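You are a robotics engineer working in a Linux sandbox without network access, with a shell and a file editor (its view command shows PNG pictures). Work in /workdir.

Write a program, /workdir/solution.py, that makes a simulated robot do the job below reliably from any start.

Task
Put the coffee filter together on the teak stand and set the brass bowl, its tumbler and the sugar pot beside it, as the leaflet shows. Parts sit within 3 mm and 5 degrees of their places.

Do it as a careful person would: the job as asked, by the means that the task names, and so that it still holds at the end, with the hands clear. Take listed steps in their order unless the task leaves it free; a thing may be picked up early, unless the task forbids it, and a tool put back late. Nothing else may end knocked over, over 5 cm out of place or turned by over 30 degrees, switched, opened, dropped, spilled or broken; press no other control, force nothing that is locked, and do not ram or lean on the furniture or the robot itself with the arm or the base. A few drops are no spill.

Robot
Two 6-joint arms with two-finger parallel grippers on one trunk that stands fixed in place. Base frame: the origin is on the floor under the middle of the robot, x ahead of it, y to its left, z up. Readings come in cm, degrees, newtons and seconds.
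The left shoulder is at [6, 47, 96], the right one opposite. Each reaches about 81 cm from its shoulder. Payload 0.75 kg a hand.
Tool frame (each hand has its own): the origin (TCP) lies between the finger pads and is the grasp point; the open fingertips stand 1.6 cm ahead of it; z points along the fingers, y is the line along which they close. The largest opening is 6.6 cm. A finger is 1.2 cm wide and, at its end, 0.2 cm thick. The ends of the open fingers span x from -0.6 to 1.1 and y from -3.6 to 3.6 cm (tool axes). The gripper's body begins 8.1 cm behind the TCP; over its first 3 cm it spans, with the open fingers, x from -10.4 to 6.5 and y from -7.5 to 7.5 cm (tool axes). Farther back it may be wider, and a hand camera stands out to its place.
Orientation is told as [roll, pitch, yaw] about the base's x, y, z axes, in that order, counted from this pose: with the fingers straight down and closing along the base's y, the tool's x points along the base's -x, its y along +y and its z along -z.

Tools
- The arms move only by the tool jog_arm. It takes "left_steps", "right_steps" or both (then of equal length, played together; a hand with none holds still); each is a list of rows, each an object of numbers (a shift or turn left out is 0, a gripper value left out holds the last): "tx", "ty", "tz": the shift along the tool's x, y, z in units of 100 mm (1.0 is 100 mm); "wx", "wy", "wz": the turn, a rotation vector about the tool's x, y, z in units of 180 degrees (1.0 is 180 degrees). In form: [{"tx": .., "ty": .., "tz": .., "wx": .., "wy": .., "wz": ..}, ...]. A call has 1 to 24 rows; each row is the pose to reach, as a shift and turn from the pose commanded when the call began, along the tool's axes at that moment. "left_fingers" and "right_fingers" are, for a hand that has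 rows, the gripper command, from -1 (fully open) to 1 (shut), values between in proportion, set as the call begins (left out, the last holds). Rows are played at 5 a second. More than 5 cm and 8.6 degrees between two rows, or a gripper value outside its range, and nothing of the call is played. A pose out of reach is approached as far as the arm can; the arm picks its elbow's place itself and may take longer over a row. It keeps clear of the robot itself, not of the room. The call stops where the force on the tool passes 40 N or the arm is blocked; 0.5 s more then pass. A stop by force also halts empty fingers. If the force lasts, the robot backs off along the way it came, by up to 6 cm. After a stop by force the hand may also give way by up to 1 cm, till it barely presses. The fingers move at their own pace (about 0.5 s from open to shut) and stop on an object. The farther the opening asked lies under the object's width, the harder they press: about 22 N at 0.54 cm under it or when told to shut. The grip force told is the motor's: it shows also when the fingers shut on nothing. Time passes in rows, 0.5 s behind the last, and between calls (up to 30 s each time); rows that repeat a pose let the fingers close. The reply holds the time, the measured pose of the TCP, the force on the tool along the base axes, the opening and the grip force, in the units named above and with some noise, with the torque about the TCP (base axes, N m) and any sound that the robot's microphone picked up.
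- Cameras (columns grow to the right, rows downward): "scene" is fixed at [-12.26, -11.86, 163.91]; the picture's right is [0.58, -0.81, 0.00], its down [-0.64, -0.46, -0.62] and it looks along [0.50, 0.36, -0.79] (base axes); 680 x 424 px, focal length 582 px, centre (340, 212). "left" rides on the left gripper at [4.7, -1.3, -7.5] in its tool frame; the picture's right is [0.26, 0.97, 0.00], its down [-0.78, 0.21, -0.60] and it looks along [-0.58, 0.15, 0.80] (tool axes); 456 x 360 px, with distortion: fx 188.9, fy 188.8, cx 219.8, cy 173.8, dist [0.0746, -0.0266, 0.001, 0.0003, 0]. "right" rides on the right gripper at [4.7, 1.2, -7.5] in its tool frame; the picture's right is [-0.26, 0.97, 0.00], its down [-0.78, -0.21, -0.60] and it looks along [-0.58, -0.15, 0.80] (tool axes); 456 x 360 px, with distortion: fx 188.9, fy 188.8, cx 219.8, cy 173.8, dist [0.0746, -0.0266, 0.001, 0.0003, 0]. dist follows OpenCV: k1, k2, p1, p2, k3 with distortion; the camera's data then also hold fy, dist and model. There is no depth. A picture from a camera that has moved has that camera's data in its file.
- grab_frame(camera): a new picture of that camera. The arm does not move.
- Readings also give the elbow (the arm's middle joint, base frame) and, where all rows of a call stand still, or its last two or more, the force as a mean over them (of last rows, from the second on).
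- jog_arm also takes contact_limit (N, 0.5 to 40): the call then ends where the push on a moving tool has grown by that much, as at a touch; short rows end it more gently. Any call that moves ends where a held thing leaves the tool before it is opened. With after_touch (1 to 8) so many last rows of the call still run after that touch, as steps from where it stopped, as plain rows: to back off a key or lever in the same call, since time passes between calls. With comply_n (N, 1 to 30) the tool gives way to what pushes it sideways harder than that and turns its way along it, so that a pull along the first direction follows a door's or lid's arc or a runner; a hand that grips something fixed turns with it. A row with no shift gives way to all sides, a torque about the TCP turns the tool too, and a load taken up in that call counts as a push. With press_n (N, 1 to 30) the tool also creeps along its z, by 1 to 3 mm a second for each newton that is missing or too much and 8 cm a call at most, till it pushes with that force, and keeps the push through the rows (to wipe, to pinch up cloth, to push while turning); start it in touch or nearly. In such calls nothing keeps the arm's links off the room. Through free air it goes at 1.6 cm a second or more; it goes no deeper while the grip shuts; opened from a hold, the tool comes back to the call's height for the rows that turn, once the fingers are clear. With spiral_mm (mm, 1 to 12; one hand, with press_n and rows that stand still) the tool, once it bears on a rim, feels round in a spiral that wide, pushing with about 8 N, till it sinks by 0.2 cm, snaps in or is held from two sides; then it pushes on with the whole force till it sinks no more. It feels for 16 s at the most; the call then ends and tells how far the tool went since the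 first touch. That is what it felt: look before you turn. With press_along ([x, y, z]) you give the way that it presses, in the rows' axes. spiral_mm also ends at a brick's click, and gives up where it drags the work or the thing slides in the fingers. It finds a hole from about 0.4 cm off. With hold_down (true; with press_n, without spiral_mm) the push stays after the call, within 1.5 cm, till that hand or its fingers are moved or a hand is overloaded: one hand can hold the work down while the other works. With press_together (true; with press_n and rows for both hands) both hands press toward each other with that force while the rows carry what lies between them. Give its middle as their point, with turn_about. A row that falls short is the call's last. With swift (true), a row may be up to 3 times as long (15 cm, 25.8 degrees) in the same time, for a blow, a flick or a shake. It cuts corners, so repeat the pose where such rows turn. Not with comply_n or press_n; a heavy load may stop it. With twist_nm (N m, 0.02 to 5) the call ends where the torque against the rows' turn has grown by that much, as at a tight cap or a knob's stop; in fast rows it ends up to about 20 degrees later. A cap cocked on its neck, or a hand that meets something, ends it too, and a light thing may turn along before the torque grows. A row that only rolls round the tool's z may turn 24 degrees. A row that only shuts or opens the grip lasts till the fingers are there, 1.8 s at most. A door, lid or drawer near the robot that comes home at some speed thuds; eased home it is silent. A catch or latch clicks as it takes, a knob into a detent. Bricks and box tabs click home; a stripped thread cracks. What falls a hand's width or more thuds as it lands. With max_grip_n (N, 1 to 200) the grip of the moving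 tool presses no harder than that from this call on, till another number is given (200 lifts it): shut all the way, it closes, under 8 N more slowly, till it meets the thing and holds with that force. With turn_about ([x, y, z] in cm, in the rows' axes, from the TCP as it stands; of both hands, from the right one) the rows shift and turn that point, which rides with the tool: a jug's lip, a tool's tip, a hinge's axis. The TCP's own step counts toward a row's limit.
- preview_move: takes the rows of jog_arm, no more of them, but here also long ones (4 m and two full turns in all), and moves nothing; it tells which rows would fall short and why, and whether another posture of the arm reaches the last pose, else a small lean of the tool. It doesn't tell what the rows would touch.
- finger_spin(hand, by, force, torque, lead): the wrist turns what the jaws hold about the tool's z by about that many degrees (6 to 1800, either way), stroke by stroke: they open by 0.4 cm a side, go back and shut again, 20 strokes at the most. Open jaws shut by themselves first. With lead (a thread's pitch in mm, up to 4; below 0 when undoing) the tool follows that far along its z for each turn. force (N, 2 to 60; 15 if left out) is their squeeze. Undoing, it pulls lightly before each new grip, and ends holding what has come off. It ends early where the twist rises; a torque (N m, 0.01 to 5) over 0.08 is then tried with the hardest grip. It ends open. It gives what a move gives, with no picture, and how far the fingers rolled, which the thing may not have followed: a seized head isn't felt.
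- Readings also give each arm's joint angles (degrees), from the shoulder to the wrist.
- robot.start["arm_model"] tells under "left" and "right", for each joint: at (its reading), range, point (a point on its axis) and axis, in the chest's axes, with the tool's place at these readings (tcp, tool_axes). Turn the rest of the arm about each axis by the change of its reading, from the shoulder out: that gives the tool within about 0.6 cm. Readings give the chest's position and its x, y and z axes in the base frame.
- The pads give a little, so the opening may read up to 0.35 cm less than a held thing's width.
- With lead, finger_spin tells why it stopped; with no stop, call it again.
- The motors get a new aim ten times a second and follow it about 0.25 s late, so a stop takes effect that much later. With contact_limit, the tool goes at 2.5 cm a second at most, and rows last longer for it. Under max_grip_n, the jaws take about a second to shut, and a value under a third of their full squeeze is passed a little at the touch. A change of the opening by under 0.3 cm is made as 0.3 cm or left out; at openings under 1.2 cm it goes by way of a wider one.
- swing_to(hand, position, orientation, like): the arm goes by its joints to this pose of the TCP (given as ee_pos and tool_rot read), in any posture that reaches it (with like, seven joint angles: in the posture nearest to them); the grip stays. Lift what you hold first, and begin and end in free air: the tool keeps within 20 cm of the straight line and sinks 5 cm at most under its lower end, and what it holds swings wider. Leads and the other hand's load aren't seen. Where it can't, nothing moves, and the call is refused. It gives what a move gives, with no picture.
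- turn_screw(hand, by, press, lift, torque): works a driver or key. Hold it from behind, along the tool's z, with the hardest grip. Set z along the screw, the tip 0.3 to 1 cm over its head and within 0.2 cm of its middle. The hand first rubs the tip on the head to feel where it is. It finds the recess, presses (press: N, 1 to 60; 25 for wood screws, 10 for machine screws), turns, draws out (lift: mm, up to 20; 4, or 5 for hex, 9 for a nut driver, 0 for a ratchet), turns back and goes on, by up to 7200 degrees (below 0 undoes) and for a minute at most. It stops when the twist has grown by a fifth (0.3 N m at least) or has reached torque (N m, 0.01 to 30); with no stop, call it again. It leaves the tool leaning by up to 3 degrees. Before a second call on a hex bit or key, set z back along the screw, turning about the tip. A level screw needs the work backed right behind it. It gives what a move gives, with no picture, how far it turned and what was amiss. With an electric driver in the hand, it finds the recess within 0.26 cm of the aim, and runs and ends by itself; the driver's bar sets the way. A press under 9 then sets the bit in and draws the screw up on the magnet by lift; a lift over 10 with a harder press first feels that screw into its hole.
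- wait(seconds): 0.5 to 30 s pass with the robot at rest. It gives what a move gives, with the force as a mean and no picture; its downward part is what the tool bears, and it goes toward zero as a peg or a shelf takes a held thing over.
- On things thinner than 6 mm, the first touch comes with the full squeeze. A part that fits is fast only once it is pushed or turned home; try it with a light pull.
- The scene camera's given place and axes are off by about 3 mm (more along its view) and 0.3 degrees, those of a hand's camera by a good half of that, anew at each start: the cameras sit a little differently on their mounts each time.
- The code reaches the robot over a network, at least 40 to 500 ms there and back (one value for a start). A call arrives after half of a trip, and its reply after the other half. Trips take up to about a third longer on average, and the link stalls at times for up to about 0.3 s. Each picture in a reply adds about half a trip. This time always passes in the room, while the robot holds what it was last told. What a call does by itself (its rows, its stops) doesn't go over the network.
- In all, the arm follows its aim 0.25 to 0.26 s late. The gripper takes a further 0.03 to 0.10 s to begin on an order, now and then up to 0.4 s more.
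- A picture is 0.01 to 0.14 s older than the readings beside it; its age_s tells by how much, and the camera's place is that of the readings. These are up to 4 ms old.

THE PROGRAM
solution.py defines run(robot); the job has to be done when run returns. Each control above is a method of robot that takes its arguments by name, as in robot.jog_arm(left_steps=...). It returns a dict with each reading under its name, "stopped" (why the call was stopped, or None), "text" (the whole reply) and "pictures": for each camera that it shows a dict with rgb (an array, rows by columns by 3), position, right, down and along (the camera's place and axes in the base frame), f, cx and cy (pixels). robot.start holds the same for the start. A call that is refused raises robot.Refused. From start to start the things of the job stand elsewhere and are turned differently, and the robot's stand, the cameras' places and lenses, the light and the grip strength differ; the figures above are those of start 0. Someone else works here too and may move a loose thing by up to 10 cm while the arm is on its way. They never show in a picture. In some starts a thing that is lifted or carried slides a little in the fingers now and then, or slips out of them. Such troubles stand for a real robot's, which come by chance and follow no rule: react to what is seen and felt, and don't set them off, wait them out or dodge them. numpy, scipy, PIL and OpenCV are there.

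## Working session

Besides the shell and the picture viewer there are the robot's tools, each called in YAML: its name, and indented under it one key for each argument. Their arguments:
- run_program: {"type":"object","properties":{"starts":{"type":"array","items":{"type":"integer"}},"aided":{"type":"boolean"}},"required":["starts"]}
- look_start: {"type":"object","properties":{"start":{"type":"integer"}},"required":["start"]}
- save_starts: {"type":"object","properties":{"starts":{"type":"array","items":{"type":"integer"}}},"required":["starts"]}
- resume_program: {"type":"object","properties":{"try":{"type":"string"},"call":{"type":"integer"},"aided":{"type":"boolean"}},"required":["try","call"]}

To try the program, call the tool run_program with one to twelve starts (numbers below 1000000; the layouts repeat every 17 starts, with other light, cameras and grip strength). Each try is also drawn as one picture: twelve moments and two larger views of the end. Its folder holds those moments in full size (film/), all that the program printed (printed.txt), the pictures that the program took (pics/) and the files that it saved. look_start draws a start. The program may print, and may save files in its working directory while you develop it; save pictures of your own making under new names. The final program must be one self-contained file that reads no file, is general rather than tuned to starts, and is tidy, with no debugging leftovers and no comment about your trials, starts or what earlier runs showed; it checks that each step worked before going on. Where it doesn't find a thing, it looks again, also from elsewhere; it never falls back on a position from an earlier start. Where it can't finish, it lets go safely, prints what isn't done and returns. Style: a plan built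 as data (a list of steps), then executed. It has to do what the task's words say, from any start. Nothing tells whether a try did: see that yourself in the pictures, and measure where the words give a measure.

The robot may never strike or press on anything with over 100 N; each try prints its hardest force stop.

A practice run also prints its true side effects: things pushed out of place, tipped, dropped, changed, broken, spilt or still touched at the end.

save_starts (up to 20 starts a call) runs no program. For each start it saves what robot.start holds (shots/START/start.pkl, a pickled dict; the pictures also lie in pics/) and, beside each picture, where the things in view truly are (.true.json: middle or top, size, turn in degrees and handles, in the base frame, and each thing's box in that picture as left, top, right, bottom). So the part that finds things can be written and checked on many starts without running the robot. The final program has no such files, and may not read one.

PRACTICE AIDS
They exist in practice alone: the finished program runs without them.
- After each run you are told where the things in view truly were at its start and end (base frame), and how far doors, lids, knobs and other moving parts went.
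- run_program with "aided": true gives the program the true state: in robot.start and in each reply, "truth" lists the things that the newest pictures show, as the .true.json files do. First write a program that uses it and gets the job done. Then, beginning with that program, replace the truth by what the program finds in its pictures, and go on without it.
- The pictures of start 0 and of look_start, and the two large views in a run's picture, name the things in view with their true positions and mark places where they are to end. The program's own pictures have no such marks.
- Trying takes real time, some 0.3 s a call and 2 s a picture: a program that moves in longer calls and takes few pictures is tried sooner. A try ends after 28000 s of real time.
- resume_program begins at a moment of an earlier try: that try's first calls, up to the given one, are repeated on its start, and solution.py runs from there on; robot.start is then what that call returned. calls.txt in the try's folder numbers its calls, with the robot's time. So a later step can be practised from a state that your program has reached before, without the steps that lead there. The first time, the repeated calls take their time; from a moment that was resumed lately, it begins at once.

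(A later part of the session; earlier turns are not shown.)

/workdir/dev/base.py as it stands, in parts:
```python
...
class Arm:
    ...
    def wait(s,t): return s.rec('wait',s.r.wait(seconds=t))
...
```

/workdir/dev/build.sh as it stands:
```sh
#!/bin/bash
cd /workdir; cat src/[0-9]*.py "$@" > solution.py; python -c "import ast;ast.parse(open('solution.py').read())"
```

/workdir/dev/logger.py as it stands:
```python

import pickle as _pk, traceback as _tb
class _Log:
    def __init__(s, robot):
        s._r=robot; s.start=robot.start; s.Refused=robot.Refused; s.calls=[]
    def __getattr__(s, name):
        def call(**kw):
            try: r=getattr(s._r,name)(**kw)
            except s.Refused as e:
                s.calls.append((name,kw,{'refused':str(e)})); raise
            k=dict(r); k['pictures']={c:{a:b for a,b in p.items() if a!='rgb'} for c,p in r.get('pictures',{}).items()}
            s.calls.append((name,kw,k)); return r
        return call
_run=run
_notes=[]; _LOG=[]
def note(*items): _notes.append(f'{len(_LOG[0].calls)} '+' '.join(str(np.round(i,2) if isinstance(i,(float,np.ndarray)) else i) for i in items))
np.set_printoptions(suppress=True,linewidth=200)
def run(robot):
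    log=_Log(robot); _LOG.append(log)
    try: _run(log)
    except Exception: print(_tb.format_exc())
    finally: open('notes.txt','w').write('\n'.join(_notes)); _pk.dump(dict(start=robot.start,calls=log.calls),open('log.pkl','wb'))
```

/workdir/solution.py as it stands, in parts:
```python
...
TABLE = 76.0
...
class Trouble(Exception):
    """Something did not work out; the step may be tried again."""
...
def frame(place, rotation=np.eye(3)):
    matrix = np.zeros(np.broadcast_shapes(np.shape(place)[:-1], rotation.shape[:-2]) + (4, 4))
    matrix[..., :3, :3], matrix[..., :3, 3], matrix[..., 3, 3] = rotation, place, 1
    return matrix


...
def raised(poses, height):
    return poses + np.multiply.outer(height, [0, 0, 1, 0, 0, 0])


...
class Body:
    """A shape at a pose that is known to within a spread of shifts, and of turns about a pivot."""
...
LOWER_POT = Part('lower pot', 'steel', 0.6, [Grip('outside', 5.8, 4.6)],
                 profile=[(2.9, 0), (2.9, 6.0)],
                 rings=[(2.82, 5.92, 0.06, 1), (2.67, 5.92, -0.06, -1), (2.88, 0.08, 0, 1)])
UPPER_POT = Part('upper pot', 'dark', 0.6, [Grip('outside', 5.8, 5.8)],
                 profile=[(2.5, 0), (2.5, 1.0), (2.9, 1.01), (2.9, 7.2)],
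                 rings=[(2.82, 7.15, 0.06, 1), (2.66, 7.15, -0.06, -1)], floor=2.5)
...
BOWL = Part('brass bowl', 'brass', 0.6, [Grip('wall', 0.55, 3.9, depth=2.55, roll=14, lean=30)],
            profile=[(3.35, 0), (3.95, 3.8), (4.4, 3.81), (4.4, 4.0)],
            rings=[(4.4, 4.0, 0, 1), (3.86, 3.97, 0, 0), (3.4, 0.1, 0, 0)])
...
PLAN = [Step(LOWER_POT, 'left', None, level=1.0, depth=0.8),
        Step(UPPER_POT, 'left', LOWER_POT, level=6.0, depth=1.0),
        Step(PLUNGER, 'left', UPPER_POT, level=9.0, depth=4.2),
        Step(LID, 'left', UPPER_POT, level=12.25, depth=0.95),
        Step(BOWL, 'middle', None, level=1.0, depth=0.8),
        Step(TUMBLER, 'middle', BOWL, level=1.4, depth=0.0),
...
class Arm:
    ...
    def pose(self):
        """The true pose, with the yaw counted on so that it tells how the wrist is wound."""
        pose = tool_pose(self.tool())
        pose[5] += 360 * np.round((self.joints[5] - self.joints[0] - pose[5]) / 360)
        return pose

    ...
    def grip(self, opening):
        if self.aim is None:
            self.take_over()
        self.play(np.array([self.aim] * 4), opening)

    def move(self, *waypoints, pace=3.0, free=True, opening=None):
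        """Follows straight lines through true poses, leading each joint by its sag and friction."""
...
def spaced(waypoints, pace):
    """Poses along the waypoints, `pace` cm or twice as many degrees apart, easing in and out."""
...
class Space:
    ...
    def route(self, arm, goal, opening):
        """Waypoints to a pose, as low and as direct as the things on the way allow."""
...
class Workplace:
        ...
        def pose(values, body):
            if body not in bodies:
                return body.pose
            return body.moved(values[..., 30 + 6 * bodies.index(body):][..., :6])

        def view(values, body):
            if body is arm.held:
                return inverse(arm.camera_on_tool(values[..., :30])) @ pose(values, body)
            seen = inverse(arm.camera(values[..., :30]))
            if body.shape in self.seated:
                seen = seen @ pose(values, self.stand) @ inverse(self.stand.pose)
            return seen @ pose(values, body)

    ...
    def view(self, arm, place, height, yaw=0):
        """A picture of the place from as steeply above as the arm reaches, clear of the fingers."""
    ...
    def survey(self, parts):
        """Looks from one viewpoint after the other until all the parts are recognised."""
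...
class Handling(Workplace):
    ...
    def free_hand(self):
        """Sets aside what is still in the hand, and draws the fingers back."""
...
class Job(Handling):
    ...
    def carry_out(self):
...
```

```bash
cd /workdir && ls && ls dev && cat dev/lib.py dev/rp.py dev/ed.py dev/crop.py dev/ev.py dev/tr.py dev/off.py dev/p1.py dev/x2.py dev/slides.py; ls tries 2>/dev/null | tail -30
```

```text
dev
pics
runs
shots
solution.py
src
start0
a5.py
a6.py
base.py
bench.py
build.sh
c1.py
calib.py
cases
collect.py
crop.py
e1.py
e2.py
e3.py
e4.py
e5.py
ed.py
ev.py
f1.py
f2.py
fing.pkl
g1.py
g2.py
g3.py
g4.py
g5.py
g6.py
g7.py
h1.py
lib.py
logger.py
m7.py
m8.py
mask0.pkl
mont.py
mounts.pkl
off.py
p1.py
p2.py
poses4.pkl
rp.py
sets.pkl
slides.py
src_v1
src_v2
t1.py
t2.py
t3.py
t4.py
t5.py
t6.py
t7.py
t8.py
tr.py
vis0.py
x1.py
x2.py
z1.py
import glob,pickle,sys,json
sys.path.insert(0,'/workdir/dev')
from mont import montage
for f in sorted(glob.glob('/workdir/src/[0-9]*.py')): exec(compile(open(f).read(),f,'exec'))
PARTS=[st.part for st in PLAN]
NAMES=dict(zip(PARTS,['empty lower pot','upper coffee pot','coffee plunger','filter lid','brass bowl','brass tumbler','sugar pot']))
np.set_printoptions(precision=2,suppress=True,linewidth=200)
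_solve=EdgeFit.solve
def _keep(self,values,cov):
    out=_solve(self,values,cov); self.v0,self.c0,self.out=values,cov,out; return out
EdgeFit.solve=_keep
def overlay(fits,s=2,gamma=.7):
    fits=list(fits.values()) if isinstance(fits,dict) else [fits]; p=fits[0].picture
    im=cv2.resize(((p.rgb/255.)**gamma*255*(0.6+0.4*p.clear.min(-1)[...,None])).astype('uint8'),None,fx=s,fy=s,interpolation=cv2.INTER_CUBIC)
    for fit in fits:
        root=np.zeros((len(fit.v0),1)); fit.linearise(fit.out[0],root)
        if not len(fit.at): continue
        fit.refine(1.5,np.zeros(1))
        for u,k in zip(fit.at,fit.support):
            cv2.circle(im,tuple(((u+0.5)*s-0.5).round().astype(int)),1,(0,255,0) if k>0 else (255,0,255),-1)
    return im
def things(t):
    t=t['things'] if isinstance(t,dict) else t
    return {x['name']:x for x in t}
def load(run):
    d=run if run.startswith('/') else glob.glob(f'/workdir/runs/{run}')[0]
    D=pickle.load(open(d+'/log.pkl','rb')); D['dir']=d
    return D
def pic_data(D,i):
    name,kw,r=D['calls'][i]; c=kw['camera']; p=dict(r['pictures'][c]); k=sum(x[0]=='grab_frame' for x in D['calls'][:i]); p['rgb']=cv2.imread(sorted(glob.glob(D['dir']+'/pics/*.png'),key=lambda f:int(f.split('/')[-1].split('_')[0]))[3+k])[...,::-1].copy(); return p
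class End(BaseException): pass
class Replay:
    class Refused(Exception): pass
    def __init__(s,run): s.D=load(run); s.start=s.D['start']; s.i=0
    def __getattr__(s,name):
        def call(**kw):
            if s.i>=len(s.D['calls']): raise End('log ends')
            n,k,r=s.D['calls'][s.i]
            if n!=name: raise End(f'diverged at {s.i}: {n} vs {name}')
            r=dict(r)
            if n=='grab_frame': r['pictures']={k['camera']:pic_data(s.D,s.i)}
            s.i+=1
            if 'refused' in r: raise s.Refused(r['refused'])
            return r
        return call
"""python rp.py RUN [-o] [-n] [call[:x0,y0,x1,y1] ...]: replays a run (its own code with -o), prints notes with call numbers (-n), overlays of the measure() at those calls"""
import sys
from lib import *
import lib
args=[a for a in sys.argv[1:] if a[0]!='-']
R=Replay(args[0]); want={int(a.split(':')[0]):a.partition(':')[2] for a in args[1:]}
if '-o' in sys.argv:
    ns={'__name__':'x'}; exec(open(R.D['dir']+'/solution.py').read().split('import pickle as _pk')[0],ns)
    _s=ns['EdgeFit'].solve
    def keep(self,values,cov):
        out=_s(self,values,cov); self.v0,self.c0,self.out=values,cov,out; return out
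    ns['EdgeFit'].solve=keep
else: ns=vars(lib)
def note(*items):
    if '-n' in sys.argv: print(R.i,*(np.round(i,2) if isinstance(i,(float,np.ndarray)) else i for i in items))
ns['note']=note
W=ns['Workplace']; _m=W.measure; ims=[]; labels=[]
def measure(self,arm,picture,*a,**k):
    shift=self.shift_stand; pend=[]
    keep=[(b,b.pose) for b in (arm.held,self.stand,*self.bodies.values()) if b]
    fits=_m(self,arm,picture,*a,**k)
    if R.i in want:
        now=[(b,b.pose) for b,_ in keep]
        for b,p in keep: b.pose=p
        im=overlay(fits,3)
        for b,p in now: b.pose=p
        if want[R.i]:
            x0,y0,x1,y1=(3*int(v) for v in want[R.i].split(',')); im=im[y0:y1,x0:x1]
        s=min(684/im.shape[1],540/im.shape[0]); im=cv2.resize(im,None,fx=s,fy=s,interpolation=cv2.INTER_AREA)
        o=np.zeros((540,684,3),'uint8'); o[:im.shape[0],:im.shape[1]]=im; ims.append(o); labels.append(str(R.i))
        t=R.D['calls'][R.i-1][2].get('truth')
        if t and '-t' in sys.argv: print({k:(v['centre'],v['tilt']) for k,v in things(t).items() if k in NAMES.values() or 'stand' in k})
    if want and R.i>=max(want): raise End('done')
    return fits
W.measure=measure
try: ns['run'](R)
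except End as e: print(e)
if ims: montage(ims,'/workdir/pics/rp.png',cols=min(2,len(ims)),labels=labels)
def sub(f,a,b):
    import glob
    f=glob.glob(f'/workdir/src/{f}_*.py')[0] if isinstance(f,int) else f
    s=open(f).read(); assert s.count(a)==1,(f,a,s.count(a)); open(f,'w').write(s.replace(a,b))
"""python crop.py run  call:x0,y0,x1,y1 ... -> pics/crop.png"""
from lib import *
D=load(sys.argv[1]); ims=[]; labels=[]
for a in sys.argv[2:]:
    i,_,b=a.partition(':'); im=pic_data(D,int(i)-1)['rgb']
    if b:
        x0,y0,x1,y1=map(int,b.split(',')); im=im[y0:y1,x0:x1]
    s=min(600/im.shape[1],480/im.shape[0])
    im=cv2.resize(((im/255.)**.6*255).astype('uint8'),None,fx=s,fy=s,interpolation=cv2.INTER_CUBIC)
    o=np.zeros((480,600,3),'uint8'); o[:im.shape[0],:im.shape[1]]=im; ims.append(o); labels.append(i)
montage(ims,'/workdir/pics/crop.png',cols=3 if len(ims)>4 else 2,labels=labels)
"""python ev.py RUN [from to]: per call: arm pose, opening and true changes"""
from lib import *
D=load(sys.argv[1]); lo,hi=(map(int,sys.argv[2:4]) if len(sys.argv)>2 else (0,0))
last={k:v for k,v in things(D['start']['truth']).items()}
short=lambda k:k.split()[-1] if 'pot' not in k else k.split()[-2 if 'empty' in k else 0]
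for i,(n,kw,r) in enumerate(D['calls'],1):
    ch=[]
    for k,v in things(r.get('truth') or []).items():
        if 'round' in k: continue
        if k in last and (length(np.subtract(v['centre'],last[k]['centre']))>.15 or abs(v.get('tilt',0)-last[k].get('tilt',0))>2):
            if lo<=i<=hi or k not in NAMES.values(): ch.append(f"{short(k)}{v['centre']}t{v.get('tilt')}y{v['yaw']:.0f}")
            last[k]=v
        last.setdefault(k,v)
    s=kw.get('hand') or kw.get('camera') or ('left' if 'left_steps' in kw else 'right')
    if lo<=i<=hi or ch:
        print(i,n[:4],s[0],*([r[s+'_ee_pos'],np.round(r[s+'_tool_rot']).astype(int),r[s+'_opening'],'F%.0f'%length(r[s+'_contact_force'])] if s+'_ee_pos' in r else []),*ch,(r.get('stopped') or '')[:60])
"""python tr.py RUN from to NAME...: true centres per call"""
from lib import *
D=load(sys.argv[1]); lo,hi=map(int,sys.argv[2:4])
for i,(n,kw,r) in enumerate(D['calls'],1):
    if lo<=i<=hi:
        s=kw.get('hand') or kw.get('camera') or ('left' if 'left_steps' in kw else 'right'); t=things(r.get('truth') or [])
        print(i,n[:4],s[0],*([r[s+'_ee_pos'],r[s+'_opening']] if s+'_ee_pos' in r else []),*[f"{w}{v['centre']}t{v.get('tilt')}" for w in sys.argv[4:] for k,v in t.items() if w in k and 'steel' not in k and 'flip' not in k])
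from lib import *
import time
class Fake:
    class Refused(Exception): pass
    def __init__(s,k): s.start=pickle.load(open(f'/workdir/shots/{k}/start.pkl','rb'))
def layout(k):
    job=Job(Fake(k),PLAN); T={}
    for c in ('left','right','scene'): T.update(things(json.load(open(f'/workdir/shots/{k}/pics/000_{c}.true.json'))))
    S=np.array(T['teak coffee stand']['centre']); S[2]=TABLE
    nominal=dict(zip(PARTS,[(-1,19.5),(-13,18.5),(-13,9.5),(-13,0),(-.5,-20.5),(-13,-9),(-13,-19)]))
    job.stand=Body(STAND,frame(S),job.CREEP)
    for p,n in NAMES.items(): job.bodies[p]=Body(p,frame(np.r_[T[n]['centre'][:2] if n in T else S[:2]+nominal[p],TABLE]),job.STANDING)
    job.space=Space(job.stand,job.bodies); return job
def seat(job,step):
    job.bodies[step.part]=Body(step.part,frame(job.goal(step)),job.SEATED); job.seated.add(step.part)
from off import *
for k in map(int,sys.argv[1:]):
    job=layout(k); out=[]
    for step in PLAN:
        p=step.part; g=job.space.best_grasp(job.arms,p,job.goal(step),job.rise(step)); arm=g.arm
        job.grasp=g; pose=job.grasp_pose(2); arm.joints=arm.joints_for(pose)[0]; arm.held=Load(p,g.grip,g.hold); del job.bodies[p]
        c,yaw=job.space.best_yaw(arm,g.hold,job.goal(step),job.rise(step),g.grip.slack,.5)
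        goal=holding_poses(g.hold,job.goal(step)+job.rise(step)*UP,yaw); t=time.time(); w=job.space.route(arm,goal,g.grip.width)
        room,gap,ov=job.space.judge(arm,spaced(w[:2],2),g.grip.width,load=arm.held)
        foot=(tool_frame(w[0])@g.hold)[2,3]-TABLE
        out.append(f'{g.cost:4.1f}{arm.side[0]}{pose[4]:4.0f} d{g.grip.depth:.1f}'); arm.held=None; seat(job,step)
    print(f'{k:2}','|'.join(out))

def _truth(log,name):
    for n,k,r in reversed(log.calls):
        for t in r.get('truth') or []:
            if t['name']==name: return t
def _run(robot):
    job=Job(robot,PLAN); job.look_round(PLAN[0])
    T=(TUMBLER,'brass tumbler',.45,7.3); B=(BOWL,'brass bowl',.5,3.9)
    for part,name,width,height,ahead,roll,lean in [(*T,-2.5,6,0),(*T,-2.5,6,-15),(*T,-2.5,6,-25),(*T,-2.5,6,-35),(*T,-1.7,7,-35),(*B,-.95,13,0),(*B,-.95,13,-15),(*B,-.95,13,-30)]:
        part.grip=grip=Grip('wall',width,height,ahead=ahead,roll=roll)
        arm=job.arms[1]; hold=planned_hold(part,lean,-1)
        cost,yaw=job.space.best_yaw(arm,hold,part,job.bodies[part].place,HOVER,grip.gape,.1); grasp=Grasp(cost,arm,hold,yaw)
        try:
            job.go(arm,job.grasp_pose(part,grasp,HOVER+2),WIDE_OPEN); job.sight(arm,part)
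            arm.settle(job.grasp_pose(part,grasp,part.clearance),.15,2); job.sight(arm,part)
            t0=_truth(robot,name); job.pick_up(part,grasp); t=_truth(robot,name)
            print(name,ahead,roll,lean,'open',arm.opening,t0['centre'],t['centre'],'tilt',t['tilt'],'hold change',step_of(inverse(hold)@arm.held.pose).round(2),arm.held.match.round(2),len(robot.calls))
            arm.lower(raised(arm.pose(),-(arm.tool()@arm.held.pose)[2,3]+TABLE),2); t0=_truth(robot,name); job.let_go(arm,part); job.sight(arm,part); print('   ',t0['centre'],_truth(robot,name)['centre'])
        except Trouble as e:
            print('trouble',e,arm.opening); job.let_go(arm,part)
"""python slides.py GLOB: in-hand motion of the parts from the truth"""
from lib import *
import os
for d in sorted(sum([glob.glob('/workdir/runs/'+g) for g in sys.argv[1:]],[])):
    D=load(d); last={}; out=[]; lifts=0
    if not D['start'].get('truth'): continue
    prev=things(D['start']['truth'])
    for i,(n,kw,r) in enumerate(D['calls'],1):
        if n!='jog_arm' or 'truth' not in r: continue
        s='left' if 'left_steps' in kw else 'right'; T=tool_frame(np.r_[r[s+'_ee_pos'],r[s+'_tool_rot']]); now=things(r['truth'])
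        if kw.get(s+'_fingers')==1:
            name=min([k for k in NAMES.values() if k in now],key=lambda k:length(np.array(now[k]['centre'])+[0,0,1]-T[:3,3])); last[s]=(name,None); lifts+=1; z0=now[name]['centre'][2]
        elif s+'_fingers' in kw: last.pop(s,None)
        if s in last and last[s][0] in now:
            name,p0=last[s]; p=carry(inverse(T),np.array([now[name]['centre']]))[0]
            if p0 is not None and (length(p-p0[0])>.45 or abs(now[name]['tilt']-p0[1])>4):
                out.append(f"\n   {i} {name} moved {(T[:3,:3]@(p-p0[0])).round(1)} tilt {p0[1]}->{now[name]['tilt']} open {r[s+'_opening']} rows {len(kw[s+'_steps'])} lifted {r[s+'_ee_pos'][2]-p0[2]:.1f} {(r['stopped'] or '')[:18]}")
            last[s]=(name,(p,now[name]['tilt'],r[s+'_ee_pos'][2]))
            if r['stopped']: last.pop(s)
    print(os.path.basename(d),lifts,*out[:5],end='\n' if out else '; ')
```

```bash
cd /workdir/dev && export OMP_NUM_THREADS=1 OPENBLAS_NUM_THREADS=1 && ls ../runs | tr '\n' ' ' && echo && python slides.py '01[3-9]*' 2>&1 | cut -c1-260
```

```text
002_start1 003_start0 004_start0 005_start0 006_start0 007_start11 007_start14 007_start4 007_start8 008_start1 008_start11 008_start16 008_start23 008_start3 008_start5 008_start8 008_start9 009_start4 010_start0 010_start4 011_start0 011_start11 011_start6 011_start8 012_start7 013_start4 014_start11 014_start6 014_start7 015_start10 015_start11 015_start2 015_start6 015_start7 015_start8 016_start101 016_start102 016_start103 016_start104 016_start105 016_start106 016_start107 016_start108 016_start109 016_start110 016_start111 016_start112 017_start4 018_start16 019_start109 019_start11 019_start110 019_start111 019_start113 019_start114 019_start115 019_start6 
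013_start4 1 
   29 empty lower pot moved [ 0.4 -0.3  0. ] tilt 0->0 open 5.67 rows 17 lifted 2.5 
014_start11 13 
   80 coffee plunger moved [ 0. -0. -1.] tilt 0->0 open 1.22 rows 19 lifted 14.2 
014_start6 10; 014_start7 10 
   58 empty lower pot moved [ 0.3 -0.3  0.2] tilt 0->0 open 5.7 rows 14 lifted 1.9  
   88 upper coffee pot moved [ 0.6 -0.6  0.3] tilt 0->0 open 5.71 rows 21 lifted 6.9 
015_start10 7; 015_start11 7 
   200 sugar pot moved [-9.  -4.1 -3.9] tilt 0->90 open 0.0 rows 12 lifted 2.5 stopped in row 9 (
015_start2 7; 015_start6 7; 015_start7 7 
   31 empty lower pot moved [ 0.3 -0.7  0.3] tilt 1->0 open 5.61 rows 16 lifted 2.1  
   57 upper coffee pot moved [ 0.6 -0.5  0.2] tilt 0->1 open 5.71 rows 21 lifted 7.3  
   105 filter lid moved [0.4 0.2 0. ] tilt 0->0 open 1.63 rows 20 lifted 14.0 
015_start8 7 
   34 empty lower pot moved [ 0.3 -0.4  0.2] tilt 0->0 open 5.68 rows 16 lifted 2.3  
   57 upper coffee pot moved [ 0.6 -0.1  0.2] tilt 0->0 open 5.72 rows 19 lifted 7.2  
   82 coffee plunger moved [-0.2  0.4  0. ] tilt 0->0 open 1.24 rows 20 lifted 13.9  
   107 filter lid moved [0.5 0.3 0. ] tilt 0->0 open 1.62 rows 20 lifted 13.9  
   132 brass bowl moved [-0.9 -0.4 -0.5] tilt 1->1 open 0.52 rows 24 lifted 3.1 
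016_start101 8 
   30 empty lower pot moved [-0.1  0.3 -0.5] tilt 1->0 open 5.7 rows 17 lifted 3.2  
   66 upper coffee pot moved [-0.3  0.3 -0.2] tilt 0->0 open 5.64 rows 17 lifted 8.2  
   147 brass bowl moved [-0.4  0.2 -0.2] tilt 2->0 open 0.53 rows 15 lifted 3.3 
016_start102 8 
   80 coffee plunger moved [-0.4 -0.3 -0.4] tilt 0->1 open 1.23 rows 20 lifted 13.8  
   133 brass bowl moved [0.5 0.2 0.1] tilt 2->0 open 0.59 rows 24 lifted 3.0 
016_start103 7 
   76 upper coffee pot moved [ 0.5 -0.2  0.3] tilt 0->0 open 5.7 rows 20 lifted 7.3  
   153 brass bowl moved [-0.6 -0.3 -0.7] tilt 2->0 open 0.57 rows 24 lifted 3.4 
016_start104 7 
   135 brass bowl moved [-0.1 -0.2  0.5] tilt 2->3 open 0.55 rows 22 lifted 2.0 
016_start105 7; 016_start106 7 
   31 empty lower pot moved [ 0.4 -0.3 -0.1] tilt 1->0 open 5.67 rows 17 lifted 2.6  
   56 upper coffee pot moved [ 0.6 -0.2  0.2] tilt 0->0 open 5.63 rows 20 lifted 7.4  
   78 coffee plunger moved [-0.   0.3 -0.7] tilt 0->1 open 1.24 rows 20 lifted 14.0  
   127 brass bowl moved [ 0.  -0.4 -0.3] tilt 2->0 open 0.55 rows 15 lifted 3.1  
   153 brass tumbler moved [ 0.4 -0.2 -0.2] tilt 1->0 open 0.52 rows 17 lifted 6.0 
016_start107 7; 016_start108 7; 016_start109 5 
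   31 empty lower pot moved [ 0.2 -0.6  0.4] tilt 0->0 open 5.68 rows 17 lifted 2.4  
   53 upper coffee pot moved [ 0.6 -0.4  0.3] tilt 0->1 open 5.72 rows 19 lifted 7.5  
   133 brass bowl moved [-1.2 -2.2 -3.7] tilt 1->51 open 0.36 rows 15 lifted 4.2  
   135 brass bowl moved [-1.8 -1.1 -0.3] tilt 51->75 open 0.18 rows 15 lifted -0.3 
016_start110 6 
   29 empty lower pot moved [ 0.2 -0.4  0.2] tilt 0->0 open 5.63 rows 16 lifted 2.1  
   53 upper coffee pot moved [ 0.6 -0.1  0.3] tilt 0->0 open 5.7 rows 20 lifted 7.2  
   75 coffee plunger moved [0.6 0.3 0.1] tilt 0->0 open 1.23 rows 20 lifted 13.6  
   99 filter lid moved [0.6 0.3 0. ] tilt 0->0 open 1.65 rows 21 lifted 13.7  
   158 brass tumbler moved [-1.2 -4.6 -2.1] tilt 1->73 open 0.14 rows 18 lifted 5.7 
016_start111 3 
   31 empty lower pot moved [ 0.7 -0.4 -2.4] tilt 0->0 open 5.65 rows 14 lifted 2.4  
   33 empty lower pot moved [-0.5  0.1 -0.1] tilt 0->0 open 5.65 rows 14 lifted -1.7  
   65 empty lower pot moved [ 0.1 -0.4 -0. ] tilt 0->0 open 5.63 rows 15 lifted 2.3  
   87 upper coffee pot moved [  4.6  -4.4 -10. ] tilt 0->90 open 0.0 rows 21 lifted 7.3 stopped in row 8 (
016_start112 7; 017_start4 6; 018_start16 6; 019_start109 7 
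   29 empty lower pot moved [ 0.4 -0.6  0.3] tilt 0->0 open 5.68 rows 17 lifted 3.4  
   54 upper coffee pot moved [ 0.6 -0.3  0.2] tilt 0->1 open 5.7 rows 20 lifted 8.5  
   79 coffee plunger moved [ 0.1  0.5 -0.1] tilt 0->1 open 1.24 rows 19 lifted 15.2  
   105 filter lid moved [ 0.7  0.  -0. ] tilt 1->0 open 1.64 rows 20 lifted 14.7 
019_start11 8 
   146 brass bowl moved [ 3.2 -4.7 -6.5] tilt 2->0 open 0.0 rows 4 lifted 2.8 stopped in row 4 ( 
   280 sugar pot moved [-0.1  0.2 -0.4] tilt 0->2 open 5.01 rows 13 lifted 3.8 
019_start110 7 
   30 empty lower pot moved [ 0.2 -0.5  0.1] tilt 0->0 open 5.62 rows 16 lifted 3.2  
   68 upper coffee pot moved [ 0.6 -0.1  0.2] tilt 0->0 open 5.68 rows 20 lifted 8.2  
   92 coffee plunger moved [0.7 0.3 0. ] tilt 0->0 open 1.25 rows 20 lifted 14.7  
   118 filter lid moved [0.5 0.4 0. ] tilt 0->0 open 1.63 rows 20 lifted 14.8  
   255 sugar pot moved [-0.4  0.2 -0.1] tilt 0->0 open 5.08 rows 14 lifted 3.3 
019_start111 8 
   30 empty lower pot moved [ 0.2 -0.4  0.1] tilt 0->1 open 5.68 rows 15 lifted 3.7  
   54 upper coffee pot moved [ 0.6 -0.4  0.3] tilt 0->0 open 5.68 rows 21 lifted 8.2  
   106 filter lid moved [0.1 0.4 0.1] tilt 0->0 open 1.65 rows 21 lifted 15.1  
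   251 sugar pot moved [-0.3 -0.4 -0.2] tilt 0->1 open 5.1 rows 15 lifted 4.1 
019_start113 7; 019_start114 7; 019_start115 7 
   35 empty lower pot moved [ 0.4 -0.4  0.1] tilt 0->0 open 5.68 rows 19 lifted 3.7  
   58 upper coffee pot moved [ 0.7 -0.1  0.1] tilt 0->0 open 5.68 rows 21 lifted 8.3  
   83 coffee plunger moved [ 0.6  0.2 -0.1] tilt 0->0 open 1.24 rows 19 lifted 14.9  
   106 filter lid moved [-0.   0.5  0.1] tilt 0->0 open 1.64 rows 21 lifted 14.6  
   221 sugar pot moved [-0.7  0.2  0.1] tilt 0->0 open 5.04 rows 17 lifted 3.8 
019_start6 7; 
```

```bash
cd /workdir/dev && cp -r ../src src_v3 && cat > x3.py <<'EOF'

_NAMES=dict(zip([s.part for s in PLAN],['empty lower pot','upper coffee pot','coffee plunger','filter lid','brass bowl','brass tumbler','sugar pot']))
def _truth(log,name):
    for n,k,r in reversed(log.calls):
        for t in r.get('truth') or []:
            if t['name']==name: return t
class _Drop(Job):
    """Practice only: opens the fingers once per part somewhere on its way, to try the recovery."""
    def bring(self,arm,choose,rise):
        part=arm.held.shape
        if part in self.todo:
            self.todo.remove(part)
            way=spaced([arm.pose(),*self.space.route(arm,raised(choose(),rise),arm.opening)],2.5)
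            k=self.rng.integers(2,len(way)); arm.move(*way[:k+1])
            t0=_truth(self.robot,_NAMES[part])
            with suppress(Trouble): arm.grip(min(6.6,arm.opening+2.5))
            arm.grip(0); self.robot.wait(seconds=2); t=_truth(self.robot,_NAMES[part]); S=self.stand.place
            print('DROP',len(self.robot.calls),part.name,np.round(t0['centre']-S,1),'->',np.round(t['centre']-S,1),t['tilt'])
            if t['tilt']>30 and self.skip:
                self.free_hand()
                with suppress(Trouble): self.survey([part])
                for yaw in (0,40):
                    with suppress(Trouble): self.view(arm,np.array(t['centre']),16,yaw)
                group=[s for s in self.plan if s.part is part][0]
                self.plan=[s for s in self.plan if s.part in self.seated or not (s.part is part or (s.recess==group.recess and part in (LOWER_POT,UPPER_POT,BOWL)))]
                self.bodies[part]=Body(part,frame(np.r_[t['centre'][:2],TABLE]),self.STANDING)
                raise Trouble('skipped')
        return super().bring(arm,choose,rise)
def _run(robot):
    job=_Drop(robot,PLAN); job.rng=np.random.default_rng(int(robot.start['pictures']['scene']['rgb'].sum())); job.skip=True; job.SETBACKS=4
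    job.todo=[s.part for s in PLAN if job.rng.random()<(.6 if s.part in (LOWER_POT,UPPER_POT) else 1)]
    job.carry_out()
EOF
./build.sh dev/logger.py dev/x3.py && grep -n "^_run=run" ../solution.py
```

```text
1460:_run=run
```

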